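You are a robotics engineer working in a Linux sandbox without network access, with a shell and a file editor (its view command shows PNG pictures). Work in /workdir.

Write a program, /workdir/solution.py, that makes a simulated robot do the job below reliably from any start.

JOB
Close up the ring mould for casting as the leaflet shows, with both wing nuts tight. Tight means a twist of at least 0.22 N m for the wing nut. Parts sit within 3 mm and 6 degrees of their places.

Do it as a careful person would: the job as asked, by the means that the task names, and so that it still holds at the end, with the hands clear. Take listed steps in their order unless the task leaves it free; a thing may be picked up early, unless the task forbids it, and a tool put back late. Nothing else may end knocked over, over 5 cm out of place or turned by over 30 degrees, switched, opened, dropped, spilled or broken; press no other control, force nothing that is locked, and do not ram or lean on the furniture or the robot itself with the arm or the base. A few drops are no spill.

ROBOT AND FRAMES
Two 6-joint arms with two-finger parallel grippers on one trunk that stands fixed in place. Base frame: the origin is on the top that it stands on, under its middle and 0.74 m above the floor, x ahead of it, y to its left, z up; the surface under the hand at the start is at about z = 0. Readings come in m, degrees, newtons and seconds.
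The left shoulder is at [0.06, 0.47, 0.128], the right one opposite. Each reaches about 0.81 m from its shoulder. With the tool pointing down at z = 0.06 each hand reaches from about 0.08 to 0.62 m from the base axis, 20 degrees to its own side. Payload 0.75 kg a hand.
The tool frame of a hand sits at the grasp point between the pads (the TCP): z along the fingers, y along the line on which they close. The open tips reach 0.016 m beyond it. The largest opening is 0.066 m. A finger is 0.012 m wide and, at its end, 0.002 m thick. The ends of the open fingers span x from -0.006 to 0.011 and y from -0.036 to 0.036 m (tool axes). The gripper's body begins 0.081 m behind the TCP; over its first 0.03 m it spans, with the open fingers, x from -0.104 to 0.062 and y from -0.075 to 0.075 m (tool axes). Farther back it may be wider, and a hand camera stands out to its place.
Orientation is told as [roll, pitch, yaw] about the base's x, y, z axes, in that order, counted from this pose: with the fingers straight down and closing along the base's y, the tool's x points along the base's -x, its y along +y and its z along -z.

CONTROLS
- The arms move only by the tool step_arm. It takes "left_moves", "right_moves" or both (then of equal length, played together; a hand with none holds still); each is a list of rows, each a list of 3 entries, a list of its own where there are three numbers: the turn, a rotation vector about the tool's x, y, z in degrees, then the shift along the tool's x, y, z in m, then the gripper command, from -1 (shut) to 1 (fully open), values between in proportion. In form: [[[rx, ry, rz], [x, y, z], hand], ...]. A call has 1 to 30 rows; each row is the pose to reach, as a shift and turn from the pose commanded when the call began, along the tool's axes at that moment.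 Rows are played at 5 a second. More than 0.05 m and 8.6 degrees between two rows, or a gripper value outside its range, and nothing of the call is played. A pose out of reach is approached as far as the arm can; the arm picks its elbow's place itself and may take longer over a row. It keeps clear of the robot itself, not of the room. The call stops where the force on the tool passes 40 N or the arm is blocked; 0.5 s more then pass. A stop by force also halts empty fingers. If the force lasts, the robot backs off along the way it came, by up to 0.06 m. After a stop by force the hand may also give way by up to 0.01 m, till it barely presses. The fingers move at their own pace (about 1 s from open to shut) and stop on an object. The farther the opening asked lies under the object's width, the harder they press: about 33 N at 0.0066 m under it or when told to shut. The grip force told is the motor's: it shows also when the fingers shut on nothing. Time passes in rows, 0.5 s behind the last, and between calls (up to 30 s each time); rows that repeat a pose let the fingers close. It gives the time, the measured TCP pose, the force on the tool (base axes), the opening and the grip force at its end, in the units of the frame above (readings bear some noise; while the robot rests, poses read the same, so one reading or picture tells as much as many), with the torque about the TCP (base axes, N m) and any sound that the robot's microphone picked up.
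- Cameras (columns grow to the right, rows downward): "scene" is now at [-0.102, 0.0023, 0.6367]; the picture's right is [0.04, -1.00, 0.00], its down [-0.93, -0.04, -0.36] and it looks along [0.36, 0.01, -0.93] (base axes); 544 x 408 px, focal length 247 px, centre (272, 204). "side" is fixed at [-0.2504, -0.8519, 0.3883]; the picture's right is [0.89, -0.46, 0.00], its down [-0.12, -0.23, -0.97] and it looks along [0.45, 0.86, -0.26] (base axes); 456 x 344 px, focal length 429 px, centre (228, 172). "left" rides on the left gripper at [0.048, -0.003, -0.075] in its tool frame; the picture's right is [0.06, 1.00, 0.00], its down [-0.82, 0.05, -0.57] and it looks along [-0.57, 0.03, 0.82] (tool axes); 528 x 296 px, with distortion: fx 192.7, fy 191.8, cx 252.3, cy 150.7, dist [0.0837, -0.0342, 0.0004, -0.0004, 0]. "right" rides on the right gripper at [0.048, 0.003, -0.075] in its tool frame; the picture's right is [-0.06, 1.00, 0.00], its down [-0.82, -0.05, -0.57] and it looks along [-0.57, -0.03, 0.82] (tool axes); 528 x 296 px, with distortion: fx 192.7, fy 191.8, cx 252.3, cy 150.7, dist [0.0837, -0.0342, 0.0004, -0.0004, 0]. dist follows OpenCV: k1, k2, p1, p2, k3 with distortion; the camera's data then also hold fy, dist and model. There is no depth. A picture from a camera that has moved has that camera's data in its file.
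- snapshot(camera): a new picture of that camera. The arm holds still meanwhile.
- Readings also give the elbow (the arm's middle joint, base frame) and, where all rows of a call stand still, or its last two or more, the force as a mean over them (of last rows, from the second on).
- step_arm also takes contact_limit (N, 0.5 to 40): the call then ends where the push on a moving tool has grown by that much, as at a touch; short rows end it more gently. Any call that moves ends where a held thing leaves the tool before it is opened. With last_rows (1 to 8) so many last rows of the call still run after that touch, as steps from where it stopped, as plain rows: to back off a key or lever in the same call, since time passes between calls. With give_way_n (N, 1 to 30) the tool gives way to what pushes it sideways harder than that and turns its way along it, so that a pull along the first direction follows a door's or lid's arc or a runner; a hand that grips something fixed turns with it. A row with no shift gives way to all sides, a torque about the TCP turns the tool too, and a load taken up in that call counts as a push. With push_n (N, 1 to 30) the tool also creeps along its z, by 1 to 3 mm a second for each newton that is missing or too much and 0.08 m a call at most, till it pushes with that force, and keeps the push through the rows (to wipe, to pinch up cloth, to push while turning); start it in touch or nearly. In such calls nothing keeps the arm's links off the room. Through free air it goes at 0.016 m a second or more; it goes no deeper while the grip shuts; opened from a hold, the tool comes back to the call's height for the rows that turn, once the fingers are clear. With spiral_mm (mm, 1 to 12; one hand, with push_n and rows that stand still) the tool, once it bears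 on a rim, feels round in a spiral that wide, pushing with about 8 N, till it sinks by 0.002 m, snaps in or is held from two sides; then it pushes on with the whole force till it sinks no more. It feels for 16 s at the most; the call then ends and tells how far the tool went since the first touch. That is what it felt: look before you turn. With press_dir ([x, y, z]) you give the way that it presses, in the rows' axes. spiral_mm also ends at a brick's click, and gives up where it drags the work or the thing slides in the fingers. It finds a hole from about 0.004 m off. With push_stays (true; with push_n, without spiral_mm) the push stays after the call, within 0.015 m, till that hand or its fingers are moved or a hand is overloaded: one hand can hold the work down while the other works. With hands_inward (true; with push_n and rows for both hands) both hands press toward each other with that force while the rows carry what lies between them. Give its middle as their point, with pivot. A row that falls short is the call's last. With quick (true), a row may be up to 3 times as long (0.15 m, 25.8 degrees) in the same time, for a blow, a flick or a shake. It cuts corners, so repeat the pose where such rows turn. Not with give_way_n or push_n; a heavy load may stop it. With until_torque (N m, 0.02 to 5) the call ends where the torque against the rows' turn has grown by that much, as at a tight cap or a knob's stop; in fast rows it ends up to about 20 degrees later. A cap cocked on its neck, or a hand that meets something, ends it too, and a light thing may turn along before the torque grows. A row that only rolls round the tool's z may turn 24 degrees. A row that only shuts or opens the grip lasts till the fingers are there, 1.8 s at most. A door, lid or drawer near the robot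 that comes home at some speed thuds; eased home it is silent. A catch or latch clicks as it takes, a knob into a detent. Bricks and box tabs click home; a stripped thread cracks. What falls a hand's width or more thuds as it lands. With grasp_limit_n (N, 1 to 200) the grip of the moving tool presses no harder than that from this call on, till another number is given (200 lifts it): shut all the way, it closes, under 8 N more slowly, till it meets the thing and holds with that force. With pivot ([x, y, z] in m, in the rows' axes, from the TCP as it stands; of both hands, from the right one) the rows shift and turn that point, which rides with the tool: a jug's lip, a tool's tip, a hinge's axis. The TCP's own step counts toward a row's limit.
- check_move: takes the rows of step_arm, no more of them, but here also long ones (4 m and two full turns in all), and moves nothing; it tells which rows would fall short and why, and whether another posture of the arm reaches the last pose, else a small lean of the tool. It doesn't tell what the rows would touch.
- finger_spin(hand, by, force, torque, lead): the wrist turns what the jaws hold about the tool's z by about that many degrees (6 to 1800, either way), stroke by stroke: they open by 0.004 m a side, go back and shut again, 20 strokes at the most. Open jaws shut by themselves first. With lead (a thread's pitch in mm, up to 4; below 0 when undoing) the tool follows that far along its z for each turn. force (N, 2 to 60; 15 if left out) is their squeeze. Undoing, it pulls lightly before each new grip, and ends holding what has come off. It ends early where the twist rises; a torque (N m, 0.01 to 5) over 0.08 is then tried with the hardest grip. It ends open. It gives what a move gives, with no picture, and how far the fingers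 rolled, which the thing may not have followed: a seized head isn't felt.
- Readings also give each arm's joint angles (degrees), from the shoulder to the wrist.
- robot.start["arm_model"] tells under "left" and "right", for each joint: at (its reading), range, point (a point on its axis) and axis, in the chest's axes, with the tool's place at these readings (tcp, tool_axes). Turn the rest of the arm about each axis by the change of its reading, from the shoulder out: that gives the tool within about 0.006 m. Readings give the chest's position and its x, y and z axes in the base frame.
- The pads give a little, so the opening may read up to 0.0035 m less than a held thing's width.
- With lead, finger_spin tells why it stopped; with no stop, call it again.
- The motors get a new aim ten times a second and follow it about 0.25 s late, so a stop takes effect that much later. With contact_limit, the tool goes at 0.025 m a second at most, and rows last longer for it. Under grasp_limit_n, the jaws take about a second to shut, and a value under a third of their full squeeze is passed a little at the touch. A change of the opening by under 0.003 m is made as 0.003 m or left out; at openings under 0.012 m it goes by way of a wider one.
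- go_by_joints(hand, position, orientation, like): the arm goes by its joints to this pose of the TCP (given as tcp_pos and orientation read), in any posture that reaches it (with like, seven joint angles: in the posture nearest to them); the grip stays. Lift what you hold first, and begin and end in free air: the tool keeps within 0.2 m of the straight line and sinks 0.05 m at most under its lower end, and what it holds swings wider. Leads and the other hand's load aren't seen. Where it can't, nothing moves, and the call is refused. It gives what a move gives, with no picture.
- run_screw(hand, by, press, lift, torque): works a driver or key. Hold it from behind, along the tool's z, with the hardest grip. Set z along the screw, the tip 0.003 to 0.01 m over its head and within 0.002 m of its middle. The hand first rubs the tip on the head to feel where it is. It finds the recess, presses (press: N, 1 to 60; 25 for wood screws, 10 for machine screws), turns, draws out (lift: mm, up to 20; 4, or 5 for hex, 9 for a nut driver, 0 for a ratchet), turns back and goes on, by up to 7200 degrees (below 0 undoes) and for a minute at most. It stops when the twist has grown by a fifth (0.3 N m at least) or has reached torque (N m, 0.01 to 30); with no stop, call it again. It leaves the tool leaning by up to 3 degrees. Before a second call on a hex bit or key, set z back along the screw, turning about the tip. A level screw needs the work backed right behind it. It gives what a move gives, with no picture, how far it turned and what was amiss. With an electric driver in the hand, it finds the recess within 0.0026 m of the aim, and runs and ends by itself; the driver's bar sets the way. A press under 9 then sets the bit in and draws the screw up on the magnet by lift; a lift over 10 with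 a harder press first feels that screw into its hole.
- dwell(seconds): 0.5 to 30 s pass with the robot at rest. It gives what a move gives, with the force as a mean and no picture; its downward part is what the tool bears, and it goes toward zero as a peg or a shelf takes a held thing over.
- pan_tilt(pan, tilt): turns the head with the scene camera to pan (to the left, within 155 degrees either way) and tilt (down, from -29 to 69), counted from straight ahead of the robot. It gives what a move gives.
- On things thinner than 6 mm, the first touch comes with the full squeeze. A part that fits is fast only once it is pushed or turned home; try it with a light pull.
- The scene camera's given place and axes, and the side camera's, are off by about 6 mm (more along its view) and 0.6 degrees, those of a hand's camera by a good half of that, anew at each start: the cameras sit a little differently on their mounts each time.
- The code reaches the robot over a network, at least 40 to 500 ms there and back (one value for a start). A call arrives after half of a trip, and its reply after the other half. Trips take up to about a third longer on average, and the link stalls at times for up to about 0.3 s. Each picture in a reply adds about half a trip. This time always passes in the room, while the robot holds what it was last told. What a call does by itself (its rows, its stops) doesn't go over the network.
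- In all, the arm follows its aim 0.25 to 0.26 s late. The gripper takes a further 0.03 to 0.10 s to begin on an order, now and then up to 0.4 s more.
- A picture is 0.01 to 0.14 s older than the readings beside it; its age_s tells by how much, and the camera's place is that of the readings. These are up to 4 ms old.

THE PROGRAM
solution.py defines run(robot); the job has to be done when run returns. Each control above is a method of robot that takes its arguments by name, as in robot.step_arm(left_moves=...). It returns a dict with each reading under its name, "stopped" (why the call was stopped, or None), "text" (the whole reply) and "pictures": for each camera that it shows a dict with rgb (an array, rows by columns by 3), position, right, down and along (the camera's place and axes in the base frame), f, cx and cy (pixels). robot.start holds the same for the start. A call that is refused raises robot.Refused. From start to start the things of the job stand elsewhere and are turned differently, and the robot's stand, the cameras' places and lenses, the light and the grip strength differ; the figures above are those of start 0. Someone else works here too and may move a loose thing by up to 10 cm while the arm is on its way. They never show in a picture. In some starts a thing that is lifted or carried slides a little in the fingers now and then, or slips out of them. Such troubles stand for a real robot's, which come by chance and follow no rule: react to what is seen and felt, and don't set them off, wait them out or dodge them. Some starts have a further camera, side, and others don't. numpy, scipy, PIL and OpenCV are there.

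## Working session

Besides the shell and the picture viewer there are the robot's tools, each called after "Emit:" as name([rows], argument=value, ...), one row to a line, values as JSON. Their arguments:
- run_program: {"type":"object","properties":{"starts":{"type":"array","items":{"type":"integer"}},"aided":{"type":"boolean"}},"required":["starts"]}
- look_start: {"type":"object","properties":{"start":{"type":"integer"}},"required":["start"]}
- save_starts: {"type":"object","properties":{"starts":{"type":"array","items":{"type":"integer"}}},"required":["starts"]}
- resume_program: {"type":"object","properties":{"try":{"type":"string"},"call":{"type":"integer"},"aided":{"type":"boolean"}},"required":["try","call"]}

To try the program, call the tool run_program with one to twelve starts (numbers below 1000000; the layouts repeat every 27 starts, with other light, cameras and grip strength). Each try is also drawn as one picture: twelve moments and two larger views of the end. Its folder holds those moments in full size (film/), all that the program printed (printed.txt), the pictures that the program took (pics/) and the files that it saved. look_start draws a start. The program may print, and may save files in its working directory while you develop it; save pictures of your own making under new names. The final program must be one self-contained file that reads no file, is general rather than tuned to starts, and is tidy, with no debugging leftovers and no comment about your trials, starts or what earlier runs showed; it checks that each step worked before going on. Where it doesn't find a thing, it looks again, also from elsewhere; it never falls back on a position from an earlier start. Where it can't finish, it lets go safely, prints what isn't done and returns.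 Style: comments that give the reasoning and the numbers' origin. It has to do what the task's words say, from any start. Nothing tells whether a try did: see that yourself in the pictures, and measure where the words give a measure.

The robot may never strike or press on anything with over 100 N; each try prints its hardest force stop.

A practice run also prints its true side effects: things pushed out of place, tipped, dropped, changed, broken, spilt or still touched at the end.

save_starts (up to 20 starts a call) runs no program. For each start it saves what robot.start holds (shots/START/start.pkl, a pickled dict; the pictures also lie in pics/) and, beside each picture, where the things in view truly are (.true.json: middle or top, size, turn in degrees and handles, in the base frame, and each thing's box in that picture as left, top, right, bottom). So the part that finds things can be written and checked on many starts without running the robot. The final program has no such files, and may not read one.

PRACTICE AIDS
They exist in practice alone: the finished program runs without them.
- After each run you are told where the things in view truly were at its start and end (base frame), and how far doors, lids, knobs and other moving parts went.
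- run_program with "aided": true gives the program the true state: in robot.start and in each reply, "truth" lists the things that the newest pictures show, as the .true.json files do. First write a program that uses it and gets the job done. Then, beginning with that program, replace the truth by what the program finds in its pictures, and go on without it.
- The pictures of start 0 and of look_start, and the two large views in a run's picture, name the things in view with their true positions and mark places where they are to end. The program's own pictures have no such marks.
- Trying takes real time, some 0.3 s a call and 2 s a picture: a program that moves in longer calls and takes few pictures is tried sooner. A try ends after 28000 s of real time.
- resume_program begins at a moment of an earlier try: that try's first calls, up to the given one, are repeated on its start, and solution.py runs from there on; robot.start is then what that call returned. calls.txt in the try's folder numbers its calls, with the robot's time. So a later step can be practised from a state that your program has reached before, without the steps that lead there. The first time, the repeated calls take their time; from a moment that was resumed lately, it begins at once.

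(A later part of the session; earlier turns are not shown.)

```bash
cd /workdir && n=$(grep -n "REACH BLOCKED" runs/046_start2724/log.txt | head -1 | cut -d: -f1); sed -n "$((n-5)),$((n+28))p" runs/046_start2724/log.txt | cut -c1-180; echo ------; n=$(grep -n "slipped out" runs/046_start3011/log.txt | head -1 | cut -d: -f1); sed -n "$((n-22)),$((n+75))p" runs/046_start3011/log.txt | cut -c1-180
```

```text
  seat [-0.02  0.04  0.02  0.27 -0.17  0.32] sh 0.73 mk 0.11 T[ 0. -0.  0.] tilt 0 yaw -37.0 t 141.4
CHECKPOINT 65 t 141.4 
PLAN dowel pin right -6.6 lean 0 cost 0.0 open 24 pin(174,92)0.88 -> [ 158.52 -126.64   11.98] 1.1s call 65
  take_in right [0.17 0.09 0.08] 11/11 0.5s []
  again [-0.03  0.13  0.01  0.55  0.23 -0.16] sh 0.88 mk 0.39 from plan [-0.03  0.13  0.01  0.55  0.23 -0.16] T[ 0.2 -0.5  0.1] tilt 0 yaw 7.0
  REACH BLOCKED [ 0.56 -0.26 -0.03  1.57  2.28  4.56] [-0.2 -2.8  0.7]
HITCH in pick : the fingers missed the dowel pin t 163.5 call 76
  take_in right [0.06 0.06 0.17] 11/11 0.4s []
surveyed ['half(381,-415)1.03', 'core(261,-8)0.99', 'wash(14,-97)0.91', 'wash(120,-147)0.91', 'core(285,83)0.90', 'bush(300,-145)0.88', 'nut(122,-323)0.87', 'nut(234,-322)0.84', 'c
CHECKPOINT 78 t 167.9 
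PLAN dowel pin right -6.9 lean 0 cost 0.0 open 24 pin(175,91)0.76 -> [ 158.52 -126.64   11.98] 1.6s call 78
  take_in right [0.18 0.09 0.08] 11/11 0.4s []
  again [-0.01 -0.08  0.01  0.48  0.58 -0.48] sh 0.69 mk 0.13 from plan [-0.01 -0.08  0.01  0.8   1.23 -0.48] T[-0.3 -0.9  0.5] tilt 0 yaw 7.0
  REACH BLOCKED [ 0.01  0.03 -0.22  0.02  0.41 18.31] [0.1 0.9 0.4]
HITCH in pick : the fingers missed the dowel pin t 181.7 call 85
  take_in right [0.06 0.06 0.17] 11/11 0.5s []
surveyed ['half(381,-415)1.03', 'core(261,-8)0.99', 'wash(14,-97)0.91', 'wash(120,-147)0.91', 'core(285,83)0.90', 'bush(300,-145)0.88', 'nut(122,-323)0.87', 'nut(234,-322)0.84', 'c
CHECKPOINT 87 t 185.8 
PLAN dowel pin right -7.2 lean 15 cost 1.0 open 24 pin(174,91)0.74 -> [ 158.52 -126.64   11.98] 2.1s call 87
  take_in right [0.18 0.08 0.08] 11/11 0.2s []
  again [ 0.06 -0.02 -0.    0.6   0.43 -0.12] sh 1.00 mk 0.28 from plan [ 0.06 -0.02 -0.    0.66  0.46 -0.12] T[ 0.  -0.3  0.1] tilt 0 yaw 7.0
  reached [ 0.35 -0.3  -0.07  0.3   0.69  1.42] [-1.1 -2.6  2. ]
  noted [-0.06  0.24  0.  ] T[-0.2  0.3  0.1] tilt 0 yaw 7.0
  picked 0.0086 32.9 hold [ 0.31 -0.36 -0.07 -1.02 -0.09  1.05]
  sight right [-0.03  0.02  0.09  0.18 -0.03 -0.07] sh 0.96 mk 0.17
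  hold [0. 0. 0. 0. 0. 0.] 0.0086 T[0.5 0.4 0.4] tilt 0 yaw 83.0
  tilt [0. 0. 0. 0. 0. 0.] T[0.5 0.4 0.4] tilt 0 yaw 83.0
  lined 3 [ 0.37 -0.22  1.42]
  lowered [-0.11  0.19  0.28] [-0.3 -1.2  8.2]
  sight right [ 0.05  0.06  0.07 -0.07  0.21  0.05] sh 0.97 mk 0.19
  seat [ 0.13  0.4   0.26 -0.01  0.1  -0.06] sh 1.00 mk 0.55 T[-0.  0.  0.] tilt 0 yaw 82.0 t 224.0
CHECKPOINT 114 t 224.0 
PLAN slot core right -5.5 lean 0 cost 0.0 open 30 core(211,-257)0.81 -> [166.72 -12.58  11.98] 0.1s call 114
  take_in right [ 0.21 -0.26  0.08] 9/10 0.7s []
------
  again [-0.01 -0.05  0.92  0.75 -0.06 -0.  ] sh 0.67 mk 0.28 from plan [-0.01 -0.05  0.92  0.75 -0.06 -0.  ] T[0.  0.3 0.6] tilt 0 yaw 8.0
  reached [ 0.17  0.11  0.05  0.48 -0.73  0.03] [0.  0.  2.8]
  noted [0.25 0.04 0.  ] T[-0.3 -0.3  0.6] tilt 0 yaw 8.0
  picked 0.0156 24.2 hold [ 0.19 -0.08  0.05  0.12 -0.06 -0.66]
  sight left [-0.03  0.06 -0.04  0.06 -0.01  0.31] sh 1.00 mk 0.20
  hold [0. 0. 0. 0. 0. 0.] 0.0156 T[ 0.2  0.5 -0. ] tilt 1 yaw -89.0
  tilt [0. 0. 0. 0. 0. 0.] T[ 0.2  0.5 -0. ] tilt 1 yaw -89.0
  lined 3 [ 0.19 -0.04  3.72]
  BLOCKED [ 0.53 -0.9   9.95] [-1.2  0.1  0.1]
  sight left [ 0.04  0.01 -0.01 -0.02  0.04 -0.22] sh 0.98 mk 0.20
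  tilt [0. 0. 0. 0. 0. 0.] T[0.3 0.8 0.9] tilt 0 yaw -90.0
  lined 3 [ 0.43 -0.22  1.18]
  lowered [ 0.08 -0.59 -0.31] [ 0.9 -1.1  3. ]
  sight left [ 0.01 -0.04  0.    0.29  0.1  -0.2 ] sh 1.00 mk 0.20
  seat [ 0.01  0.19  0.81  0.41 -0.16 -0.33] sh 0.70 mk 0.39 T[0.  0.  0.5] tilt 0 yaw -90.0 t 539.0
CHECKPOINT 274 t 539.0 
PLAN upper half right -5.8 lean 0 cost 1.0 open 50 half(228,-352)1.05 -> [197.85   2.45  24.05] 0.2s call 274
  take_in right [ 0.23 -0.35  0.08] 6/6 1.4s ['half(228,-351)0.61']
  again [ 0.07 -0.2  -0.57 -0.12  0.05 -0.11] sh 0.95 mk 0.38 from plan [ 0.07 -0.2  -0.58 -0.59  0.76 -0.11] T[1.8 0.7 0.1] tilt 0 yaw -88.0
  reached [ 0.13 -0.11 -0.6   0.07 -0.37  0.77] [0.  0.  1.7]
  noted [0. 0. 0.] T[1.8 0.3 0.1] tilt 0 yaw -88.0
STOPPED step_arm stopped in row 7 (right hand): the held thing left the tool; the commanded pose is now the measured one
HITCH in check_hold : the upper half slipped out of the fingers t 563.2 call 287
  take_in right [ 0.24 -0.3   0.17] 6/6 1.4s []
surveyed ['half(228,-355)0.83', 'bush(87,-39)1.06', 'wash(317,185)1.00', 'wash(13,-232)0.97', 'nut(244,-174)0.95', 'nut(302,-117)0.89']
CHECKPOINT 289 t 567.9 
  DROPPED HALF ('half(227,-352)0.97', 'tilt 0.5 z -0.0', 'T[ 2.5 -0.5  0.1] tilt 0 yaw -87.0') 1 4s
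PLAN upper half right -5.9 lean 0 cost 1.0 open 50 half(227,-352)0.97 -> [197.85   2.45  24.05] 3.9s call 289
  take_in right [ 0.23 -0.35  0.08] 6/6 1.4s ['half(227,-352)0.68']
  again [-0.16  0.2  -0.37  0.4  -0.73  0.12] sh 0.94 mk 0.37 from plan [-0.17  0.2   0.01 -0.02 -0.66  0.11] T[ 2.4  0.1 -0. ] tilt 0 yaw -87.0
  reached [-0.2   0.17 -0.41 -0.29  0.   -0.81] [ 0.4 -0.2  3. ]
  noted [-0.25 -0.01  0.  ] T[ 2.7  1.2 -0. ] tilt 0 yaw -87.0
  picked 0.0357 24.3 hold [ 0.01 -0.08 -0.5   0.28 -0.   -1.03]
  sight right [0. 0. 0. 0. 0. 0.] sh 0.00 mk 0.00
  hold [0. 0. 0. 0. 0. 0.] 0.0347 T[ 6.9 -0.1 -4.2] tilt 26 yaw -78.0
  tilt [ 0.47 -1.02 -0.84 -1.41  0.14 -1.32] T[ 8.6 -0.1 -2.9] tilt 26 yaw -78.0
  lined 13 [ 32.99 -11.75   5.11]
  BLOCKED [ 33.94 -11.98  28.19] [  3.6 -20.   11.2]
  sight right [0. 0. 0. 0. 0. 0.] sh 0.00 mk 0.00
  tilt [-0.11  0.17 -0.04  1.19 -0.21  0.23] T[ 7.7 -0.5 -2.9] tilt 22 yaw -80.0
  lined 13 [ 35.26 -12.     4.22]
  BLOCKED [ 35.66 -12.33  27.01] [  5.2 -14.8   9.4]
  sight right [0. 0. 0. 0. 0. 0.] sh 0.00 mk 0.00
  tilt [ 0.14 -1.76  0.91  1.82 -0.01 -0.46] T[ 7.2 -0.1 -2.7] tilt 19 yaw -80.0
  lined 13 [ 33.35 -12.23   4.42]
  BLOCKED [ 33.45 -12.43  28.12] [  4.8 -16.8  11.9]
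  sight right [0. 0. 0. 0. 0. 0.] sh 0.00 mk 0.00
  tilt [-0.51 -1.46 -0.37  1.41 -0.3  -0.55] T[ 7.3 -0.2 -2.4] tilt 20 yaw -80.0
  lined 13 [ 35.53 -12.86   3.81]
  BLOCKED [ 35.34 -13.42  27.42] [  5.6 -13.5   9. ]
  sight right [0. 0. 0. 0. 0. 0.] sh 0.00 mk 0.00
  tilt [ 0.44 -3.28 -0.11  2.08  0.3   0.56] T[ 6.9 -0.4 -3.1] tilt 22 yaw -80.0
  lined 13 [ 37.38 -13.39   4.01]
  BLOCKED [ 37.28 -13.99  27.02] [  6.6 -17.1   5.5]
  sight right [0. 0. 0. 0. 0. 0.] sh 0.00 mk 0.00
  tilt [ 0.44  1.99 -0.32 -0.14  0.01 -0.23] T[ 6.5 -0.7 -4. ] tilt 17 yaw -80.0
  lined 13 [ 33.46 -11.65   5.01]
  BLOCKED [ 33.42 -11.95  28.71] [  6.4 -12.2   9.7]
HITCH in insert : the upper half doesn't go into its seat t 823.1 call 398
  hold [0. 0. 0. 0. 0. 0.] 0.0347 T[ 5.7  1.4 -7.8] tilt 4 yaw -79.0
  lined 8 [0.09 0.34 6.75]
  lowered [1.66 0.83 4.2 ] [-3.9 -3.3 16.7]
  set down
CHECKPOINT 412 t 843.7 
PLAN upper half right -5.1 lean 0 cost 0.0 open 50 half(340,-300)1.00 -> [197.85   2.45  24.05] 0.1s call 412
  take_in right [ 0.34 -0.3   0.08] 6/6 1.5s []
  again [ 0.01 -0.36 13.63  4.95  0.61  0.17] sh 0.97 mk 0.38 from plan [ 0.01 -0.36 14.09  5.27  0.98  0.17] T[ 1.9  1.  -0.1] tilt 0 yaw -76.0
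  reached [-0.04  0.11  0.04  0.36  0.21 -0.28] [0.3 0.4 2. ]
  noted [0. 0. 0.] T[ 2.   1.1 -0.1] tilt 0 yaw -76.0
  picked 0.0357 24.0 hold [ 0.01 -0.01  0.04  0.44 -0.   -1.19]
  sight right [0. 0. 0. 0. 0. 0.] sh 0.00 mk -1.00
  hold [0. 0. 0. 0. 0. 0.] 0.0357 T[0.3 0.1 1.5] tilt 0 yaw -89.0
  tilt [ 0.28 -0.07  0.02  0.06  0.1  -0.05] T[0.3 0.1 1.6] tilt 0 yaw -89.0
  lined 7 [-0.25 -0.21  2.08]
  lowered [ 0.66  0.34 -1.05] [ 0.5 -0.9  2. ]
  sight right [ 0.04  0.02 -0.05  0.63 -0.07 -1.03] sh 0.88 mk 0.26
  seat [ 0.05 -0.08 -0.09  0.2   0.07 -0.78] sh 0.92 mk 0.28 T[0. 0. 0.] tilt 0 yaw -90.0 t 897.0
CHECKPOINT 449 t 897.0 
PLAN pouring bush right -6.5 lean 15 cost 1.0 open 46 bush(87,-39)1.06 -> [197.85   2.45  44.05] 1.6s call 449
  take_in right [ 0.1  -0.03  0.08] 5/5 0.3s []
  again [ 0.   -0.01 -0.   -0.62 -0.35 -0.03] sh 1.00 mk 0.37 from plan [ 0.   -0.01 -0.    0.09  0.26 -0.03] T[0.6 0.3 0.1] tilt 0 yaw -4.0
  reached [-0.15  0.03  0.2  -1.   -0.37 -0.71] [-1.2 -1.   1.9]
  noted [0. 0. 0.] T[0.6 0.5 0.1] tilt 0 yaw -4.0
  picked 0.0309 24.3 hold [-0.06 -0.06  0.07 -0.56  0.02 -2.34]
  sight right [ 0.15 -0.16 -0.02  0.21  0.46 -0.62] sh 0.97 mk 0.40
  hold [0. 0. 0. 0. 0. 0.] 0.0309 T[ 0.1  0.  -0.2] tilt 0 yaw -18.0
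  tilt [0. 0. 0. 0. 0. 0.] T[ 0.1  0.  -0.2] tilt 0 yaw -18.0
  lined 3 [0.26 0.25 1.52]
  lowered [-0.13  0.02  0.52] [ 1.3 -0.4  8.6]
  sight right [ 0.03 -0.1   0.03  0.17  0.24 -0.59] sh 0.93 mk 0.43
  seat [-0.15 -0.03  0.44 -0.03  0.2   0.15] sh 0.96 mk 0.47 T[-0.  0.  0.] tilt 0 yaw -18.0 t 938.6
CHECKPOINT 479 t 938.6 
PLAN washer right -8.9 lean 0 cost 0.0 open 38 wash(13,-232)0.97 -> [198.69 -76.55  37.05] 2.9s call 479
  take_in right [ 0.01 -0.23  0.06] 4/4 0.3s []
  again [-0.02 -0.12 -0.02  0.55 -0.15 -0.83] sh 0.81 mk 0.32 from plan [-0.02 -0.12 -0.02  2.63 -1.9  -0.83] T[-1.9  1.   1.4] tilt 0 yaw 92.0
  reached [ 0.02 -0.07  0.08  0.21  0.4   0.22] [ 1.6 -1.7 14.1]
  noted [0. 0. 0.] T[-1.8  0.9  1.4] tilt 0 yaw 93.0
  picked 0.0228 23.9 hold [ 0.03  0.08 -0.02 -0.03 -0.    0.02]
```

```bash
cd /workdir; ls; ls src keep dev; wc -l src/*; cat build.py
```

```text
build.py
dev
keep
lay.py
mont.py
pics
runs
shots
solution.py
src
src_bak_034
src_bak_037
src_bak_044
start0
v
dev:
__pycache__
bench0.py
cal4.pkl
cal6.pkl
ds.py
e0.py
e1.py
e2.py
e3.py
e4.py
e4b.py
e5.py
e6.py
e7.py
edit.py
f9.pkl
fg.py
fit4.pkl
geo.py
half26.pkl
held.pkl
hooks.py
jl.py
kin.py
lib.py
m1.py
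n1.py
n2.py
n3.py
n4.py
n5.py
n6.py
n7.py
n8.py
n9.py
old_80_job.txt
rec.py
rig.py
sum.sh
t1.py
t10.py
t11.py
t12.py
t13.py
t14.py
t15.py
t16.py
t17.py
t18.py
t19.py
t2.py
t20.py
t21.py
t22.py
t23.py
t24.py
t25.py
t26.py
t27.py
t28.py
t29.py
t3.py
t30.py
t31.py
t32.py
t33.py
t4.py
t40.py
t41.py
t42.py
t43.py
t44.py
t45.py
t46.py
t47.py
t48.py
t5.py
t50.py
t51.py
t52.py
t53.py
t54.py
t55.py
t56.py
t57.py
t58.py
t59.py
t6.py
t60.py
t61.py
t62.py
t63.py
t64.py
t65.py
t66.py
t7.py
t8.py
t9.py
tools.py
u1.py
u10.py
u11.py
u12.py
u13.py
u14.py
u15.py
u16.py
u17.py
u18.py
u19.py
u2.py
u20.py
u21.py
u22.py
u23.py
u24.py
u25.py
u3.py
u4.py
u5.py
u6.py
u7.py
u8.py
u9.py
w1.pkl
w1.py
w2.py
w3.py
w4.py
w5.py
w6.py
w7.py
w8.py
w9.py

keep:
final_v1.py

src:
00_head.py
10_geometry.py
20_parts.py
30_view.py
40_chain.py
45_hand.py
50_arm.py
55_room.py
60_finding.py
70_bench.py
75_planning.py
80_job.py
85_nuts.py
90_run.py
    23 src/00_head.py
   211 src/10_geometry.py
   201 src/20_parts.py
   198 src/30_view.py
    51 src/40_chain.py
    48 src/45_hand.py
   215 src/50_arm.py
   112 src/55_room.py
   212 src/60_finding.py
   236 src/70_bench.py
   166 src/75_planning.py
   295 src/80_job.py
   159 src/85_nuts.py
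    11 src/90_run.py
  2138 total
import glob,sys
src=''.join(open(f).read() for f in sorted(glob.glob('/workdir/src/*.py')))
open('/workdir/dev/lib.py','w').write(src)
if len(sys.argv)>1:
    open('/workdir/solution.py','w').write(src+''.join('\n\n'+open('/workdir/dev/'+f+'.py').read() for f in sys.argv[1:] if f!='final'))
```

```bash
cd /workdir; cat src/80_job.py
```

```text
# ---------------------------------------------------------------- taking parts to their seats


class Step(NamedTuple):
    kind: Kind
    places: list  # on the mould (mm)
    rim: float  # the height of the part's foot above the lower half's top face as it meets the seat (mm)
    home: float  # and when it is home
    proof: float  # a close picture's score lies above this with the part in the seat, and below it without


# The leaflet's order. A nut counts as home when it stands on the first turn of its thread.
STEPS = [Step(PIN, DOWEL_HOLES, 0, -12, 0.42),
         Step(CORE, POCKETS, -2.7, -12, 0.85),
         Step(UPPER_HALF, [(0, 0)], 24.5, 0, 0.85),
         Step(BUSH, [(0, 0)], 34, 20, 0.85),
         Step(WASHER, STUDS, 24.5, 13, 0.85),
         Step(NUT, STUDS, 26.5, 24, 0.6)]
STEP_OF = {step.kind: step for step in STEPS}

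STROKE = (-90, 90)  # the last joint's angles before and after half a turn of a nut
STUD_TOP = Shape([], [circle(0, 0, 24.6, 2.95, 24)])  # the flat end inside its chamfer
# The seats' chamfers catch a part from 1 to 1.5 mm off, so these aims cover twice that.
AIMS = [shift(x * MM, y * MM) for x, y in ((0, 0), (0, 0), (1.3, 0), (-1.3, 0), (0, 1.3), (0, -1.3))]


def between_pads(hold, pivot, slide):
    """Covariance of the twist of a held part that may have pivoted (degrees) and slid (mm) between the pads."""
    across = adjoint(inverse(hold) @ PAD)
    return across @ np.diag(np.r_[np.radians([0.6, pivot, 0.6]), np.array([slide, 0.25, slide]) * MM] ** 2) @ across.T


class Fitter(Planner):
    """Picks parts up and puts them down, and checks each move by its readings and pictures."""

    # ---- picking up

    def find_again(self, arm, thing):
        """The thing as a close picture shows it, which also shows whether its neighbours are still the same."""
        def fit_to(guess):
            spin = 4 if len(guess.rest.yaws) > 1 else 0.01
            doubt = leeway(0.05, spin, 3, 0.3) if guess.lies_level else leeway(1.5, 2, 3, 2)
            return close_fit(view, guess, doubt + arm.doubt_at(view, guess.spot), self.obstacles())

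        view = arm.look()
        self.look_afresh()
        self.take_in(arm, view)
        again = next(filter(thing.is_much_like, self.loose), None) if thing.lies_level else None
        self.loose = [other for other in self.loose if other is not again and not other.overlaps(thing)]
        fit = fit_to(again or thing)
        if fit.share < 0.55:  # a kind's rests may be much alike in colour, but not in their edges
            rivals = [(fit_to(guess), guess.rest) for guess in self.guesses
                      if guess.kind is thing.kind and guess.overlaps(thing)]
            rival, rest = max([(fit, thing.rest), *rivals], key=lambda pair: pair[0].share)
            if rival.share > max(0.6, fit.share + 0.2):
                spot = rival.frame @ inverse(rest.frame)
                self.loose.append(Thing(thing.kind, shift(*spot[:2, 3]) @ turn(Z, heading(spot)) @ rest.frame, rest))
                raise Hitch(f"the {thing.kind.name} lies otherwise than it seemed")
        # Where the colours don't bear it out, the edges have to be beyond doubt.
        if fit.share < (0.4 if again else 0.65):
            self.refuted.append(thing)
            raise Hitch(f"the {thing.kind.name} isn't where it was")
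        # Of the poses that look the same, the one that the plan was made for.
        frame = min(fit.frame @ thing.kind.likes, key=lambda frame: norm(gap_between(thing.frame, frame)[:3]))
        self.loose.append(Thing(thing.kind, frame, thing.rest, (again or thing).mark))
        return self.loose[-1]

    def reach_in(self, arm, tool):
        """Brings the open fingers to their grip in short steps, and tells whether nothing stood in their way."""
        for back in (30, 22, 14, 7, 0):
            goal = tool @ shift(z=-back * MM)
            stopped = arm.move(goal, 0.006, rest=1)
            if stopped or (goal[:3, 3] - arm.tool[:3, 3]) @ tool[:3, 2] > 4 * MM:
                return False
        return True

    def pick(self, plan):
        arm, kind = plan.arm, plan.thing.kind
        self.last_place = plan.thing.middle
        arm.opening = plan.opening
        planned = plan.thing.frame @ plan.like @ plan.grip.tool
        try:
            self.go(arm, planned @ BACK)
        except Hitch:
            self.failed.append((arm, planned))
            raise
        thing = self.find_again(arm, plan.thing)
        # The picture shows where the thing is; that it lies level is better known than seen.
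        spot = thing.frame @ plan.like
        lying = plan.thing.frame @ plan.like
        level = nudged(lying, gap_between(lying, spot) * [0, 0, 1, 1, 1, 0])
        tools = off_the_table([level @ plan.grip.tool])
        if self.grip_marks(arm, tools, plan.opening, thing)[0] == -np.inf:
            self.failed.append((arm, tools[0]))
            raise Hitch(f"there is no room for the fingers at the {kind.name}")
        tool = spot @ inverse(level) @ tools[0]
        # The pads give, so that the opening reads up to 3.5 mm less than the part's width.
        gripped = self.reach_in(arm, tool) and -4 * MM < arm.set_opening(0) - plan.grip.width < 2 * MM
        self.loose.remove(thing)
        self.look_afresh()
        if not gripped:
            arm.set_opening(plan.opening)
            arm.move(tool @ BACK, 0.01)
            self.failed.append((arm, tool))
            raise Hitch(f"the fingers missed the {kind.name}")
        # The fingers have pushed the part to their middle.
        hold = inverse(arm.tool) @ spot
        hold[1, 3] -= carry(hold @ plan.grip.tool, PAD[:3, 3])[1]
        self.held, self.carrier = Thing(kind, hold), arm
        self.note_hold(arm, MM if thing.rest is kind.rests[0] else 3 * MM)  # the ends of a fallen part show poorly
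        arm.move(LIFT @ arm.tool, 0.01)
        self.check_hold(arm)

    def check_hold(self, arm):
        """Fingers that are told to shut close on nothing once the part has left them."""
        if arm.reply["stopped"]:
            arm.take_aim()
            arm.set_opening(0)
        if arm.width < 3 * MM:
            kind, self.held, self.last_place = self.held.kind, None, arm.tool[:3, 3]
            raise Hitch(f"the {kind.name} slipped out of the fingers")

    def slid_holds(self, arm, view, way, slides):
        """The held part's poses in the hand had it slid so far this way (base axes), and how each fits the picture."""
        kind, hold = self.held.kind, self.held.frame
        holds = inverse(arm.tool) @ np.array([pose(slide * way) for slide in slides]) @ arm.tool @ hold
        return holds, view.rate(inverse(arm.lens) @ holds, kind.shape.seen_from(carry(inverse(hold), arm.lens[:3, 3])))

    def note_hold(self, arm, doubt):
        """Looks at the gripped part before it is lifted.

        One picture can't tell a shift along the pads from a shift in height. Now the height is known,
        so the picture settles the former; whatever changes later is the latter.
        """
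        way, slides = np.cross(arm.tool[:3, 1], Z), around(8 * MM, 0.25 * MM)
        holds, marks = self.slid_holds(arm, arm.look(), way / norm(way), slides)
        self.held.frame = holds[np.argmax(marks - 0.025 * (slides / doubt) ** 2)]

    def measure_slide(self, arm, view):
        """Corrects the held part's pose in the hand if its weight, or a thread, has drawn it down."""
        slides = np.arange(-1, 12.1, 0.25) * MM
        holds, marks = self.slid_holds(arm, view, -Z, slides)
        # The light on the chamfers changes, which passes for a slide of a millimetre or two.
        far = slides > 2.4 * MM
        if marks[far].max() > marks[slides < 1.1 * MM].max() + 0.05:
            self.held.frame = holds[far][marks[far].argmax()]

    def measure_tilt(self, arm, view):
        """Corrects the held part's pose if it sits askew in the hand. Only the two largest parts show that."""
        kind, hold = self.held.kind, self.held.frame

        def fit_within(pivot, slide, count, **options):
            doubt = between_pads(hold, pivot, slide)
            return locate(view, arm.lens, kind.shape, hold, doubt, trials_near(hold, doubt, count), **options)

        if kind is UPPER_HALF:
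            self.held.frame = fit_within(1.5, 0.7, 200).frame
        elif kind is BUSH:  # its few edges are believed only where they leave no doubt
            close, free = fit_within(0.5, 0.3, 50, spread=1, keep=5), fit_within(4, 1.5, 1500, spread=1, keep=5)
            if free.share >= max(0.9, close.share + 0.2):
                self.held.frame = free.frame

    # ---- putting down

    def above(self, seat, height):
        """The tool's pose that has the held part so high above its seat."""
        return shift(z=height) @ seat.frame @ inverse(self.held.frame)

    def offset(self, arm, seat):
        """From the seat to the held part's foot."""
        return (arm.tool @ self.held.frame)[:3, 3] - seat.frame[:3, 3]

    def aim_at_stud(self, arm, seat):
        """The seat moved to where the stud shows. The upper half, which the arm goes by now, has play on its pins."""
        self.go(arm, self.above(seat, seat.depth + 0.05))
        view = self.sight_mould(arm)
        stud = pose([*seat.frame[:2, 3], self.mould[2, 3]])
        trials = [shift(x, y) @ stud for x, y in lattice(*[around(1.2 * MM, 0.2 * MM)] * 2)]
        fit = locate(view, view.camera, STUD_TOP, stud, leeway(0.01, 0.01, 0.6, 0.01), trials, spread=1,
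                     hiders=[solid.moved(arm.tool) for solid in self.held.solids])
        gap = fit.frame[:2, 3] - stud[:2, 3]
        return seat._replace(frame=shift(*gap) @ seat.frame) if fit.share > 0.55 and norm(gap) < 1.6 * MM else seat

    def line_up(self, arm, seat):
        """Brings the part down to just above the rim. The joints trail the same in steps of the same way."""
        for attempt in range(3):
            for height in (HOVER / MM, 9, 5, 2)[not attempt:]:
                arm.move(self.above(seat, seat.depth + height * MM), 0.004, rest=1)
            miss = norm(self.offset(arm, seat)[:2])
            if miss < 0.8 * MM:
                return
            if miss > 3 * MM and attempt < 2:  # more than friction accounts for
                arm.take_aim()

    def lower(self, arm, seat):
        """Lets the part sink in small steps, and tells whether it got home.

        The arm is a spring of about 2 N a mm, and parts slide in the fingers from 10 N on: so the
        command never gets more than 4.5 mm ahead. A part on its seat's rim is at least 7 mm above home.
        """
        for height in np.linspace(seat.depth, -1.5 * MM, int(seat.depth / (2 * MM)) + 2):
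            arm.sink(self.above(seat, height), free=False)
            self.check_hold(arm)
            if self.offset(arm, seat)[2] - height > 2.5 * MM:
                break
        return self.offset(arm, seat)[2] < 4.5 * MM

    def insert(self, arm, seat):
        """Gets the held part home, aiming a little to each side in turn if the rim stops it. Returns its place."""
        for attempt, aim in enumerate(AIMS):
            self.check_hold(arm)
            view = self.sight_mould(arm)
            if not attempt:  # later on, a part that the rim has tilted would pass for one that has slid
                self.measure_slide(arm, view)
            self.measure_tilt(arm, view)
            aimed = seat._replace(frame=aim @ seat.frame)
            self.line_up(arm, aimed)
            if self.lower(arm, aimed) and (self.held.kind is not NUT or self.start_thread(arm, aimed)):
                return seat._replace(frame=pose(seat.frame[:3, 3]) @ turn(Z, heading(arm.tool @ self.held.frame)))
            arm.move(self.above(seat, seat.depth + HOVER), 0.004, free=False)
        raise Hitch(f"the {self.held.kind.name} doesn't go into its seat")

    def start_thread(self, arm, seat):
        """Gives the nut half a turn, and tells whether the thread then holds it against a light pull."""
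        arm.roll(180, until_torque=0.3)
        rolled = arm.tool
        arm.move(shift(z=5 * MM) @ rolled, free=False)
        pull = -arm.reads("contact_force")[2]
        self.check_hold(arm)
        self.measure_slide(arm, arm.look())
        # Lifting a free nut reads as 3 N, the joints' friction; a started one slides in the fingers from 10 N on.
        holds = pull > 7 and self.offset(arm, seat)[2] < 2.5 * MM
        if holds:
            arm.move(rolled, free=False)
        return holds

    def let_go(self, arm):
        arm.move(arm.tool, rest=1, free=False)  # takes the strain out of the arm, which would jerk the part
        arm.set_opening(min(arm.width + RELEASE, WIDEST))
        self.held = None
        arm.move(arm.tool @ BACK, 0.008)

    def fit(self, arm, seat):
        """Puts the held part into its seat on the mould."""
        kind = self.held.kind
        if kind is WASHER:
            seat = self.aim_at_stud(arm, seat)
        if kind is NUT:  # any turn will do for it, so the wrist takes the one from which it can roll on
            spin = heading(rolled_to(arm, self.above(seat, 0), STROKE[0]) @ self.held.frame)
            seat = seat._replace(frame=pose(seat.frame[:3, 3]) @ turn(Z, spin))
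        self.go(arm, self.above(seat, seat.depth + HOVER))
        try:
            home = self.insert(arm, seat)
        except Hitch:
            if self.held:
                raise
            home = seat  # it has slipped out right here, and may well have dropped in
        self.let_go(arm)
        self.last_place, self.failed, self.refuted = seat.frame[:3, 3], [], []
        self.fitted.append(Thing(kind, home.frame if kind is NUT else seat.frame))
        if not self.check_seat(arm, self.fitted[-1]):
            self.fitted.pop()
            raise Hitch(f"the {kind.name} doesn't show in its seat")

    def set_down(self, arm, seat):
        """Puts the held part on the table."""
        kind = self.held.kind
        self.go(arm, self.above(seat, HOVER))
        self.check_hold(arm)
        self.measure_slide(arm, arm.look())
        self.line_up(arm, seat)
        self.lower(arm, seat)
        self.let_go(arm)
        self.loose.append(at_rest(kind, seat.frame))
        self.look_afresh()

    def fit_of(self, arm, thing, doubt):
        """How a fitted part shows in a new picture."""
        view = self.sight_mould(arm)
        hiders = LOWER_HALF.moved(self.mould).solids + solids_of([other for other in self.fitted if other is not thing])
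        return locate(view, view.camera, thing.kind.shape, thing.frame, doubt, trials_near(thing.frame, doubt, 200),
                      spread=1, hiders=hiders)

    def check_seat(self, arm, thing):
        """Whether the part shows in its seat, if need be from another side."""
        for spin in (0, 70, -70):
            if spin:
                arm.opening = WIDEST
                self.go(arm, rolled_to(arm, hand_pose(thing.middle + 0.07 * Z), spin))
            fit = self.fit_of(arm, thing, leeway(0.5, 4 if thing.kind is NUT else 1, 0.5, 0.7))
            if fit.share + fit.mark > STEP_OF[thing.kind].proof:
                return True
        return False
```

```bash
cd /workdir; cat src/85_nuts.py src/90_run.py; cat src/50_arm.py
```

```text
# ---------------------------------------------------------------- the whole job

PITCH = 1.25 * MM  # M8
NUT_DOWN = 17.5 * MM  # the height of a tight nut's foot above the lower half's top face
SNUG = 0.15  # N m; a free nut takes next to none, and the wrist's friction reads as 0.05
TIGHT = 0.5  # N m as read: twice what is asked, since the reading is noisy; the fingers are pried open from 0.75
CLEAR_OF_WINGS = 52 * MM  # the wings span 41 mm


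class Job(Fitter):
    """Works through the leaflet."""

    def __init__(self, robot):
        super().__init__(robot)
        self.tight = []

    def open_seats(self, step):
        depth = (step.rim - step.home) * MM
        seats = [Seat(self.mould @ shift(x * MM, y * MM, step.home * MM), depth) for x, y in step.places]
        for thing in self.fitted:
            here = [norm(thing.frame[:2, 3] - seat.frame[:2, 3]) < 0.01 for seat in seats]
            if thing.kind is step.kind:
                seats = [seat for seat, taken in zip(seats, here) if not taken]
            elif thing.kind is WASHER:  # it has shown where its stud is
                seats = [seat._replace(frame=pose([*thing.frame[:2, 3], seat.frame[2, 3]])) if under else seat
                         for seat, under in zip(seats, here)]
        return seats

    def do(self, step):
        """One step of the leaflet. After a hitch the part is looked for and taken anew."""
        trouble = None
        for _ in range(2 * step.kind.count + 8):
            try:
                self.free_hand()
                self.survey(step.kind)
                plan = self.choose(step.kind, self.open_seats(step))
                self.pick(plan)
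                (self.fit if plan.seat.depth else self.set_down)(plan.arm, plan.seat)
            except Hitch as hitch:
                trouble = hitch
            if not self.open_seats(step):
                return
        raise trouble or Hitch(f"no hand got a {step.kind.name} to its seat")

    def free_hand(self):
        """If a hitch has left a part in the fingers, puts it down on the table."""
        if not self.held:
            return
        arm, kind = self.carrier, self.held.kind
        self.check_hold(arm)
        points, solids = self.outline(arm), self.obstacles()
        for rest in kind.rests:
            options = [best_seat(arm, self.held.frame, arm.width, places_at([spot], rest), solids)
                       for spot in self.free_spots(kind)]
            for place, mark in sorted(options, key=lambda option: -option[1]):
                if mark > -np.inf and route(arm, arm.angles, self.above(place, HOVER), points, solids) is not None:
                    return self.set_down(arm, place)
        raise Hitch(f"there is no place to put the {kind.name} down")

    # ---- the wing nuts

    def turning_pose(self, arm, nut):
        """The tool on the nut's axis and across its hub's flats, in the wrist's roll that leaves most of a stroke."""
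        tools = nut.frame @ NUT.spins @ pose((TURNING.tool[2, 3] + 0.5 * MM) * Z, TURNING.tool[:3, :3])
        return min(tools, key=lambda tool: abs(np.degrees(arm.solve(tool)[5]) - STROKE[0] - 40))

    def take_nut(self, arm, nut):
        """Looks how the nut stands on its stud, and puts the open fingers round it."""
        arm.opening = 30 * MM
        self.go(arm, self.turning_pose(arm, nut) @ BACK)
        fit = self.fit_of(arm, nut, leeway(0.3, 10, 0.3, 1))
        if fit.share + fit.mark < STEP_OF[NUT].proof:
            raise Hitch("a wing nut doesn't show on its stud")
        nut.frame = pose([*nut.frame[:2, 3], fit.frame[2, 3]]) @ turn(Z, heading(fit.frame))
        if not self.reach_in(arm, self.turning_pose(arm, nut)):
            arm.move(arm.tool @ BACK, 0.008)
            raise Hitch("the fingers don't get round a wing nut")

    def turn_nut(self, arm, nut, degrees, **options):
        """Rolls the wrist, and keeps track of the nut that goes with it."""
        before = arm.angles[5]
        stopped = arm.roll(degrees, **options)
        turned = np.degrees(arm.angles[5] - before)
        nut.frame = nut.frame @ turn(Z, -turned)
        nut.frame[2, 3] = max(nut.frame[2, 3] - PITCH * turned / 360, self.mould[2, 3] + NUT_DOWN)
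        return stopped

    def run_down(self, arm, nut):
        """Turns the nut in half turns till it meets the washer. The thread has five and a half turns."""
        for _ in range(16):
            # The strokes shake the joints loose from their friction, so the command allows for the sag alone.
            arm.command([arm.aim_for(arm.solve(self.turning_pose(arm, nut)))])
            if abs(arm.set_opening(0) - TURNING.width) > 3 * MM:
                return False
            if self.turn_nut(arm, nut, STROKE[1] - np.degrees(arm.angles[5]), pace=15, until_torque=SNUG):
                return True
            arm.set_opening(CLEAR_OF_WINGS)
            arm.roll(STROKE[0] - STROKE[1])
        return False

    def draw_tight(self, arm, nut):
        """Goes on in small steps till the twist is there; it grows by about 0.02 N m a degree."""
        for _ in range(16):
            self.turn_nut(arm, nut, 4)
            if arm.reads("torque")[2] > TIGHT:
                return True
        return False

    def tighten(self, nut):
        arm = max(self.arms, key=lambda arm: arm.chain.room(arm.solve(self.turning_pose(arm, nut) @ BACK)))
        for _ in range(4):
            try:
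                self.take_nut(arm, nut)
            except Hitch:
                continue
            is_tight = self.run_down(arm, nut) and self.draw_tight(arm, nut)
            arm.set_opening(CLEAR_OF_WINGS)
            arm.move(arm.tool @ BACK, 0.008)
            arm.take_aim()
            # A nut that jams on its way down gives the same twist, but stands too high.
            fit = self.fit_of(arm, nut, leeway(0.3, 10, 0.3, 1))
            if is_tight and fit.frame[2, 3] < self.mould[2, 3] + NUT_DOWN + 2 * MM:
                self.tight.append(nut)
                return
        raise Hitch("a wing nut doesn't get tight")

    # ---- from start to end

    def work(self):
        self.get_ready()
        for step in STEPS:
            self.do(step)
        for nut in self.fitted[-NUT.count:]:
            self.tighten(nut)

    def put_straight_down(self):
        """Lowers the held part where it is, till it or the hand is about to bear on something, and lets go."""
        arm = self.carrier
        tools = np.array([shift(z=-drop) @ arm.tool for drop in np.arange(0, arm.tool[2, 3], MM)])
        points = self.outline(arm)
        is_free = np.minimum(clearance(tools, points, self.obstacles()), lowest(tools, points)) > MM
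        arm.move(tools[is_free.argmin()], 0.006)
        self.let_go(arm)

    def clear_away(self):
        """Leaves the hands empty and away from the work."""
        try:
            self.free_hand()
        except Hitch:
            if self.held:
                self.put_straight_down()
        for arm in self.arms:
            self.park(arm)

    def not_done(self):
        missing = [f"{count} x {kind.name} not fitted" for kind, count in self.wanted().items() if count]
        return missing + [f"{NUT.count - len(self.tight)} x wing nut not tight"] * (len(self.tight) < NUT.count)


def run(robot):
    job = Job(robot)
    for stage in (job.work, job.clear_away):
        try:
            stage()
        except (Hitch, robot.Refused) as trouble:
            print(f"Stopped: {trouble}.")
    left = job.not_done()
    print(f"Not done: {', '.join(left)}." if left else "The mould is closed and both wing nuts are tight.")


# ---------------------------------------------------------------- one arm

SIGHTING_NOISE = leeway(0.12, 0.12, 0.25, 0.25)  # what is left between a calibrated arm and its pictures


class Arm:
    """An arm that learns where it truly is from its pictures of the mould.

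    Its poses are true poses in the frame in which the mould was first seen. Its `angles` are those
    that the motors read. Its `flaws` are what lies between the two: an offset for each joint, a
    twist of the arm's foot and a twist of the camera on its mount.
    """

    def __init__(self, robot, side):
        self.robot, self.side = robot, side
        self.chain = Chain(robot.start["arm_model"][side], robot.start["chest position"])
        self.mount, mount_doubt, _ = fit_mount(View(robot.start["pictures"][side]), side)
        self.flaws = np.zeros(18)
        # The spread of the joints' zeros as calibration shows it; the foot's takes in the scene camera's error.
        self.first_doubt = block_diag(np.diag(np.radians([1.2, 0.7, 0.7, 2.5, 2.5, 2.5]) ** 2),
                                      leeway(0.35, 1.0, 6, 1.5), mount_doubt)
        self.doubt = self.first_doubt
        self.sightings = []
        self.opening = WIDEST
        self.forget_lag()
        self.note(robot.start)
        # Rows count from the commanded pose, which the robot doesn't tell. While `adrift`, it is only guessed.
        self.aim, self.adrift = self.aim_for(self.angles), True

    # ---- where it is

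    def note(self, reply):
        self.reply = reply
        roll, pitch, yaw = self.reads("orientation")
        self.angles = self.chain.solve(hand_pose(self.reads("tcp_pos"), yaw, pitch, roll))

    def reads(self, name):
        return np.array(self.reply[f"{self.side}_{name}"])

    @property
    def width(self):
        return float(self.reads("grip_width"))

    def foot(self):
        return pose(self.chain.shoulder) @ from_twist(self.flaws[6:12])

    def links(self, angles):
        base = self.foot() @ pose(-self.chain.shoulder)
        return [base @ link for link in self.chain.links(angles + self.flaws[:6])]

    @property
    def tool(self):
        return self.links(self.angles)[-1]

    @property
    def lens(self):
        """From the tool to the camera."""
        return self.mount @ from_twist(self.flaws[12:])

    def solve(self, tools):
        return self.chain.solve(pose(self.chain.shoulder) @ inverse(self.foot()) @ tools) - self.flaws[:6]

    def slopes(self, angles, frame):
        """How the camera's twist, told in this frame, follows from the flaws."""
        *links, tool = self.links(angles)
        back = inverse(frame)
        joints = [adjoint(back @ link)[:, :3] @ axis for link, axis in zip(links, Chain.AXES)]
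        return np.c_[np.transpose(joints), adjoint(back @ self.foot()), adjoint(back @ tool @ self.lens)]

    def doubt_at(self, view, frame):
        """How far from its place a thing may seem to be in this picture, as the covariance of its twist."""
        slopes = self.slopes(view.angles, frame)
        return slopes @ self.doubt @ slopes.T + SIGHTING_NOISE

    def look(self):
        """A picture from the hand, placed by the arm's last reading: the camera's given place has errors of its own."""
        view = View(self.robot.snapshot(camera=self.side)["pictures"][self.side])
        view.angles, view.camera = self.angles, self.tool @ self.lens
        view.blind = finger_mask(view, self.lens, self.width)
        return view

    def learn(self, view, mould, fit):
        """Takes in that the mould, which is at `mould`, seemed to be at `fit`, and corrects the view's camera."""
        noise = np.linalg.inv(fit.information / 4 + 1e-3 * np.eye(6)) + SIGHTING_NOISE
        self.sightings.append((view.angles, inverse(view.camera) @ fit.frame, np.linalg.inv(noise)))
        for _ in range(3):
            information = np.linalg.inv(self.first_doubt)
            pull = information @ self.flaws
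            for angles, seen, weight in self.sightings:
                miss = to_twist(inverse(mould) @ self.links(angles)[-1] @ self.lens @ seen)
                slopes = self.slopes(angles, mould)
                information += slopes.T @ weight @ slopes
                pull += slopes.T @ weight @ miss
            self.doubt = np.linalg.inv(information)
            self.flaws -= self.doubt @ pull
        view.camera = self.links(view.angles)[-1] @ self.lens

    # ---- how it moves

    def trail(self, angles, sense):
        """By how much the joints rest beyond their command after turning in this sense (-1 to 1).

        Measured on slow ramps: the shoulder's sag and friction grow with the reach.
        """
        reach = self.chain.upper * np.cos(angles[1]) + self.chain.fore * np.cos(angles[1] + angles[2])
        sag = np.radians([0, 2.4 * reach, 0.4, 0, 0, 0]) + self.lag[:, 0]
        friction = np.radians([0.15, 0.22 + 1.1 * reach, 0.3, 0.15, 0.15, 0.2]) + self.lag[:, 1]
        return sag - friction * sense

    def aim_for(self, angles, sense=0):
        """The commanded pose that leaves the joints at these angles after turning in this sense."""
        return self.chain.tool(angles - self.trail(angles, sense))

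    def way(self, start, end, stride, by_joints=False):
        """Joint angles from start to end. The TCP goes evenly round the shoulder, out and up; or the joints do."""
        ends = np.array([self.chain.tool(start)[:3, 3], self.chain.tool(end)[:3, 3]]) - self.chain.shoulder
        count = int(max(norm(ends[1] - ends[0]), 0.28 * np.abs(end - start).max()) / stride) + 1
        parts = np.arange(1, count + 1)[:, None] / count
        path = start + (end - start) * parts
        if by_joints:
            return path
        tools = np.array([self.chain.tool(angles) for angles in path])
        polar = np.c_[np.hypot(*ends[:, :2].T), np.arctan2(ends[:, 1], ends[:, 0]), ends[:, 2]]
        radius, azimuth, height = (polar[0] + (polar[1] - polar[0]) * parts).T
        tools[:, :3, 3] = np.c_[radius * np.cos(azimuth), radius * np.sin(azimuth), height] + self.chain.shoulder
        return self.chain.solve(tools)

    def play(self, twists, **options):
        """One call of rows, as twists from the commanded pose. Returns why the robot stopped early, or None."""
        grip = 2 * self.opening / WIDEST - 1
        rows = [[np.degrees(twist[:3]).tolist(), twist[3:].tolist(), grip] for twist in twists]
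        self.note(self.robot.step_arm(**{f"{self.side}_moves": rows}, **options))
        self.aim = self.aim @ from_twist(twists[-1])
        # The robot also shortens a row that it finds too near to itself, and counts the next call from there.
        if self.reply["stopped"] or "out of reach" in self.reply["text"]:
            self.aim, self.adrift = self.aim_for(self.angles), True
        return self.reply["stopped"]

    def command(self, aims):
        """Leads the commanded pose through these poses, or till the robot stops."""
        fine, last = [], self.aim
        for aim in aims:
            gap = gap_between(last, aim)
            count = int(max(norm(gap[3:]) / 0.048, np.degrees(norm(gap[:3])) / 8.4)) + 1  # a row's limits
            fine += [nudged(last, gap * k / count) for k in range(1, count + 1)]
            last = aim
        # Twenty rows turn by less than half a turn, so that their rotation vectors don't wrap.
        for chunk in np.array_split(fine, (len(fine) + 19) // 20):
            if self.play([to_twist(inverse(self.aim) @ aim) for aim in chunk]):
                return self.reply["stopped"]
        return None

    def follow(self, path, rest=2, free=True, drift=0.0):
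        """Moves along these joint angles, with the command ahead by what the joints will trail.

        The joints count as turning by `drift` more in each row than they do.
        """
        senses = np.tanh((np.diff([self.angles, *path], axis=0) + drift) / np.radians(0.04))
        aims = [self.aim_for(angles, sense) for angles, sense in zip(path, senses)]
        travel = np.abs(path[-1] - self.angles)
        stopped = self.command(aims + aims[-1:] * rest)
        if free and not self.adrift:
            self.learn_lag(self.angles - path[-1], senses[-1], travel)
        return stopped

    def forget_lag(self):
        self.lag = np.zeros((6, 2))  # for each joint, how much more it sags and sticks than `trail` supposes
        self.lag_doubt = np.tile(np.diag(np.radians([0.2, 0.1]) ** 2), (6, 1, 1))

    def learn_lag(self, misses, senses, travel):
        """A Kalman filter for each joint's sag and friction; the sag is known less well after a long way."""
        for joint in np.flatnonzero((np.abs(senses) > 0.7) & (np.abs(misses) < np.radians(1))):
            doubt, slope = self.lag_doubt[joint], np.array([1, -senses[joint]])
            doubt += np.diag([np.radians(0.05) ** 2 + (0.01 * min(travel[joint], 0.3)) ** 2, np.radians(0.03) ** 2])
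            gain = doubt @ slope / (slope @ doubt @ slope + np.radians(0.1) ** 2)
            self.lag[joint] += gain * misses[joint]
            doubt -= np.outer(gain, slope @ doubt)

    def move(self, tool, stride=0.03, **options):
        return self.follow(self.way(self.angles, self.solve(tool), stride), **options)

    def sink(self, tool, free=True):
        """A small step down to this pose.

        No joint is turned back against a descent for the sake of a small error: crossing the
        shoulder's friction takes a centimetre of command and ends farther off than before.
        """
        goal = self.solve(tool)
        return self.follow([goal], 1, free, drift=goal - self.solve(shift(z=3 * MM) @ tool))

    def roll(self, degrees, pace=23, **options):
        """Turns the last joint alone, clockwise as seen from behind the hand, at `pace` degrees a row."""
        count = int(np.ceil(abs(degrees) / pace))
        angles = np.radians(degrees) * np.r_[1:count + 1, count] / count
        return self.play([np.r_[0, 0, angle, 0, 0, 0] for angle in angles], **options)

    def set_opening(self, opening):
        self.opening = opening
        self.play(np.zeros((3, 6)))
        return self.width

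    def take_aim(self):
        """Makes the commanded pose known again. What the joints seemed to lag while it wasn't is of no use."""
        self.forget_lag()
        aim = self.aim_for(self.angles)
        orientation = Rotation.from_matrix(aim[:3, :3] @ FINGERS_DOWN).as_euler("xyz", degrees=True)
        try:
            self.note(self.robot.go_by_joints(hand=self.side, position=aim[:3, 3].tolist(),
                                              orientation=orientation.tolist(),
                                              like=self.reads("joint angles").tolist()))
            self.aim, self.adrift = aim, False
        except self.robot.Refused:  # too near to the robot itself; the next way's end will do
            self.aim, self.adrift = aim, True
```

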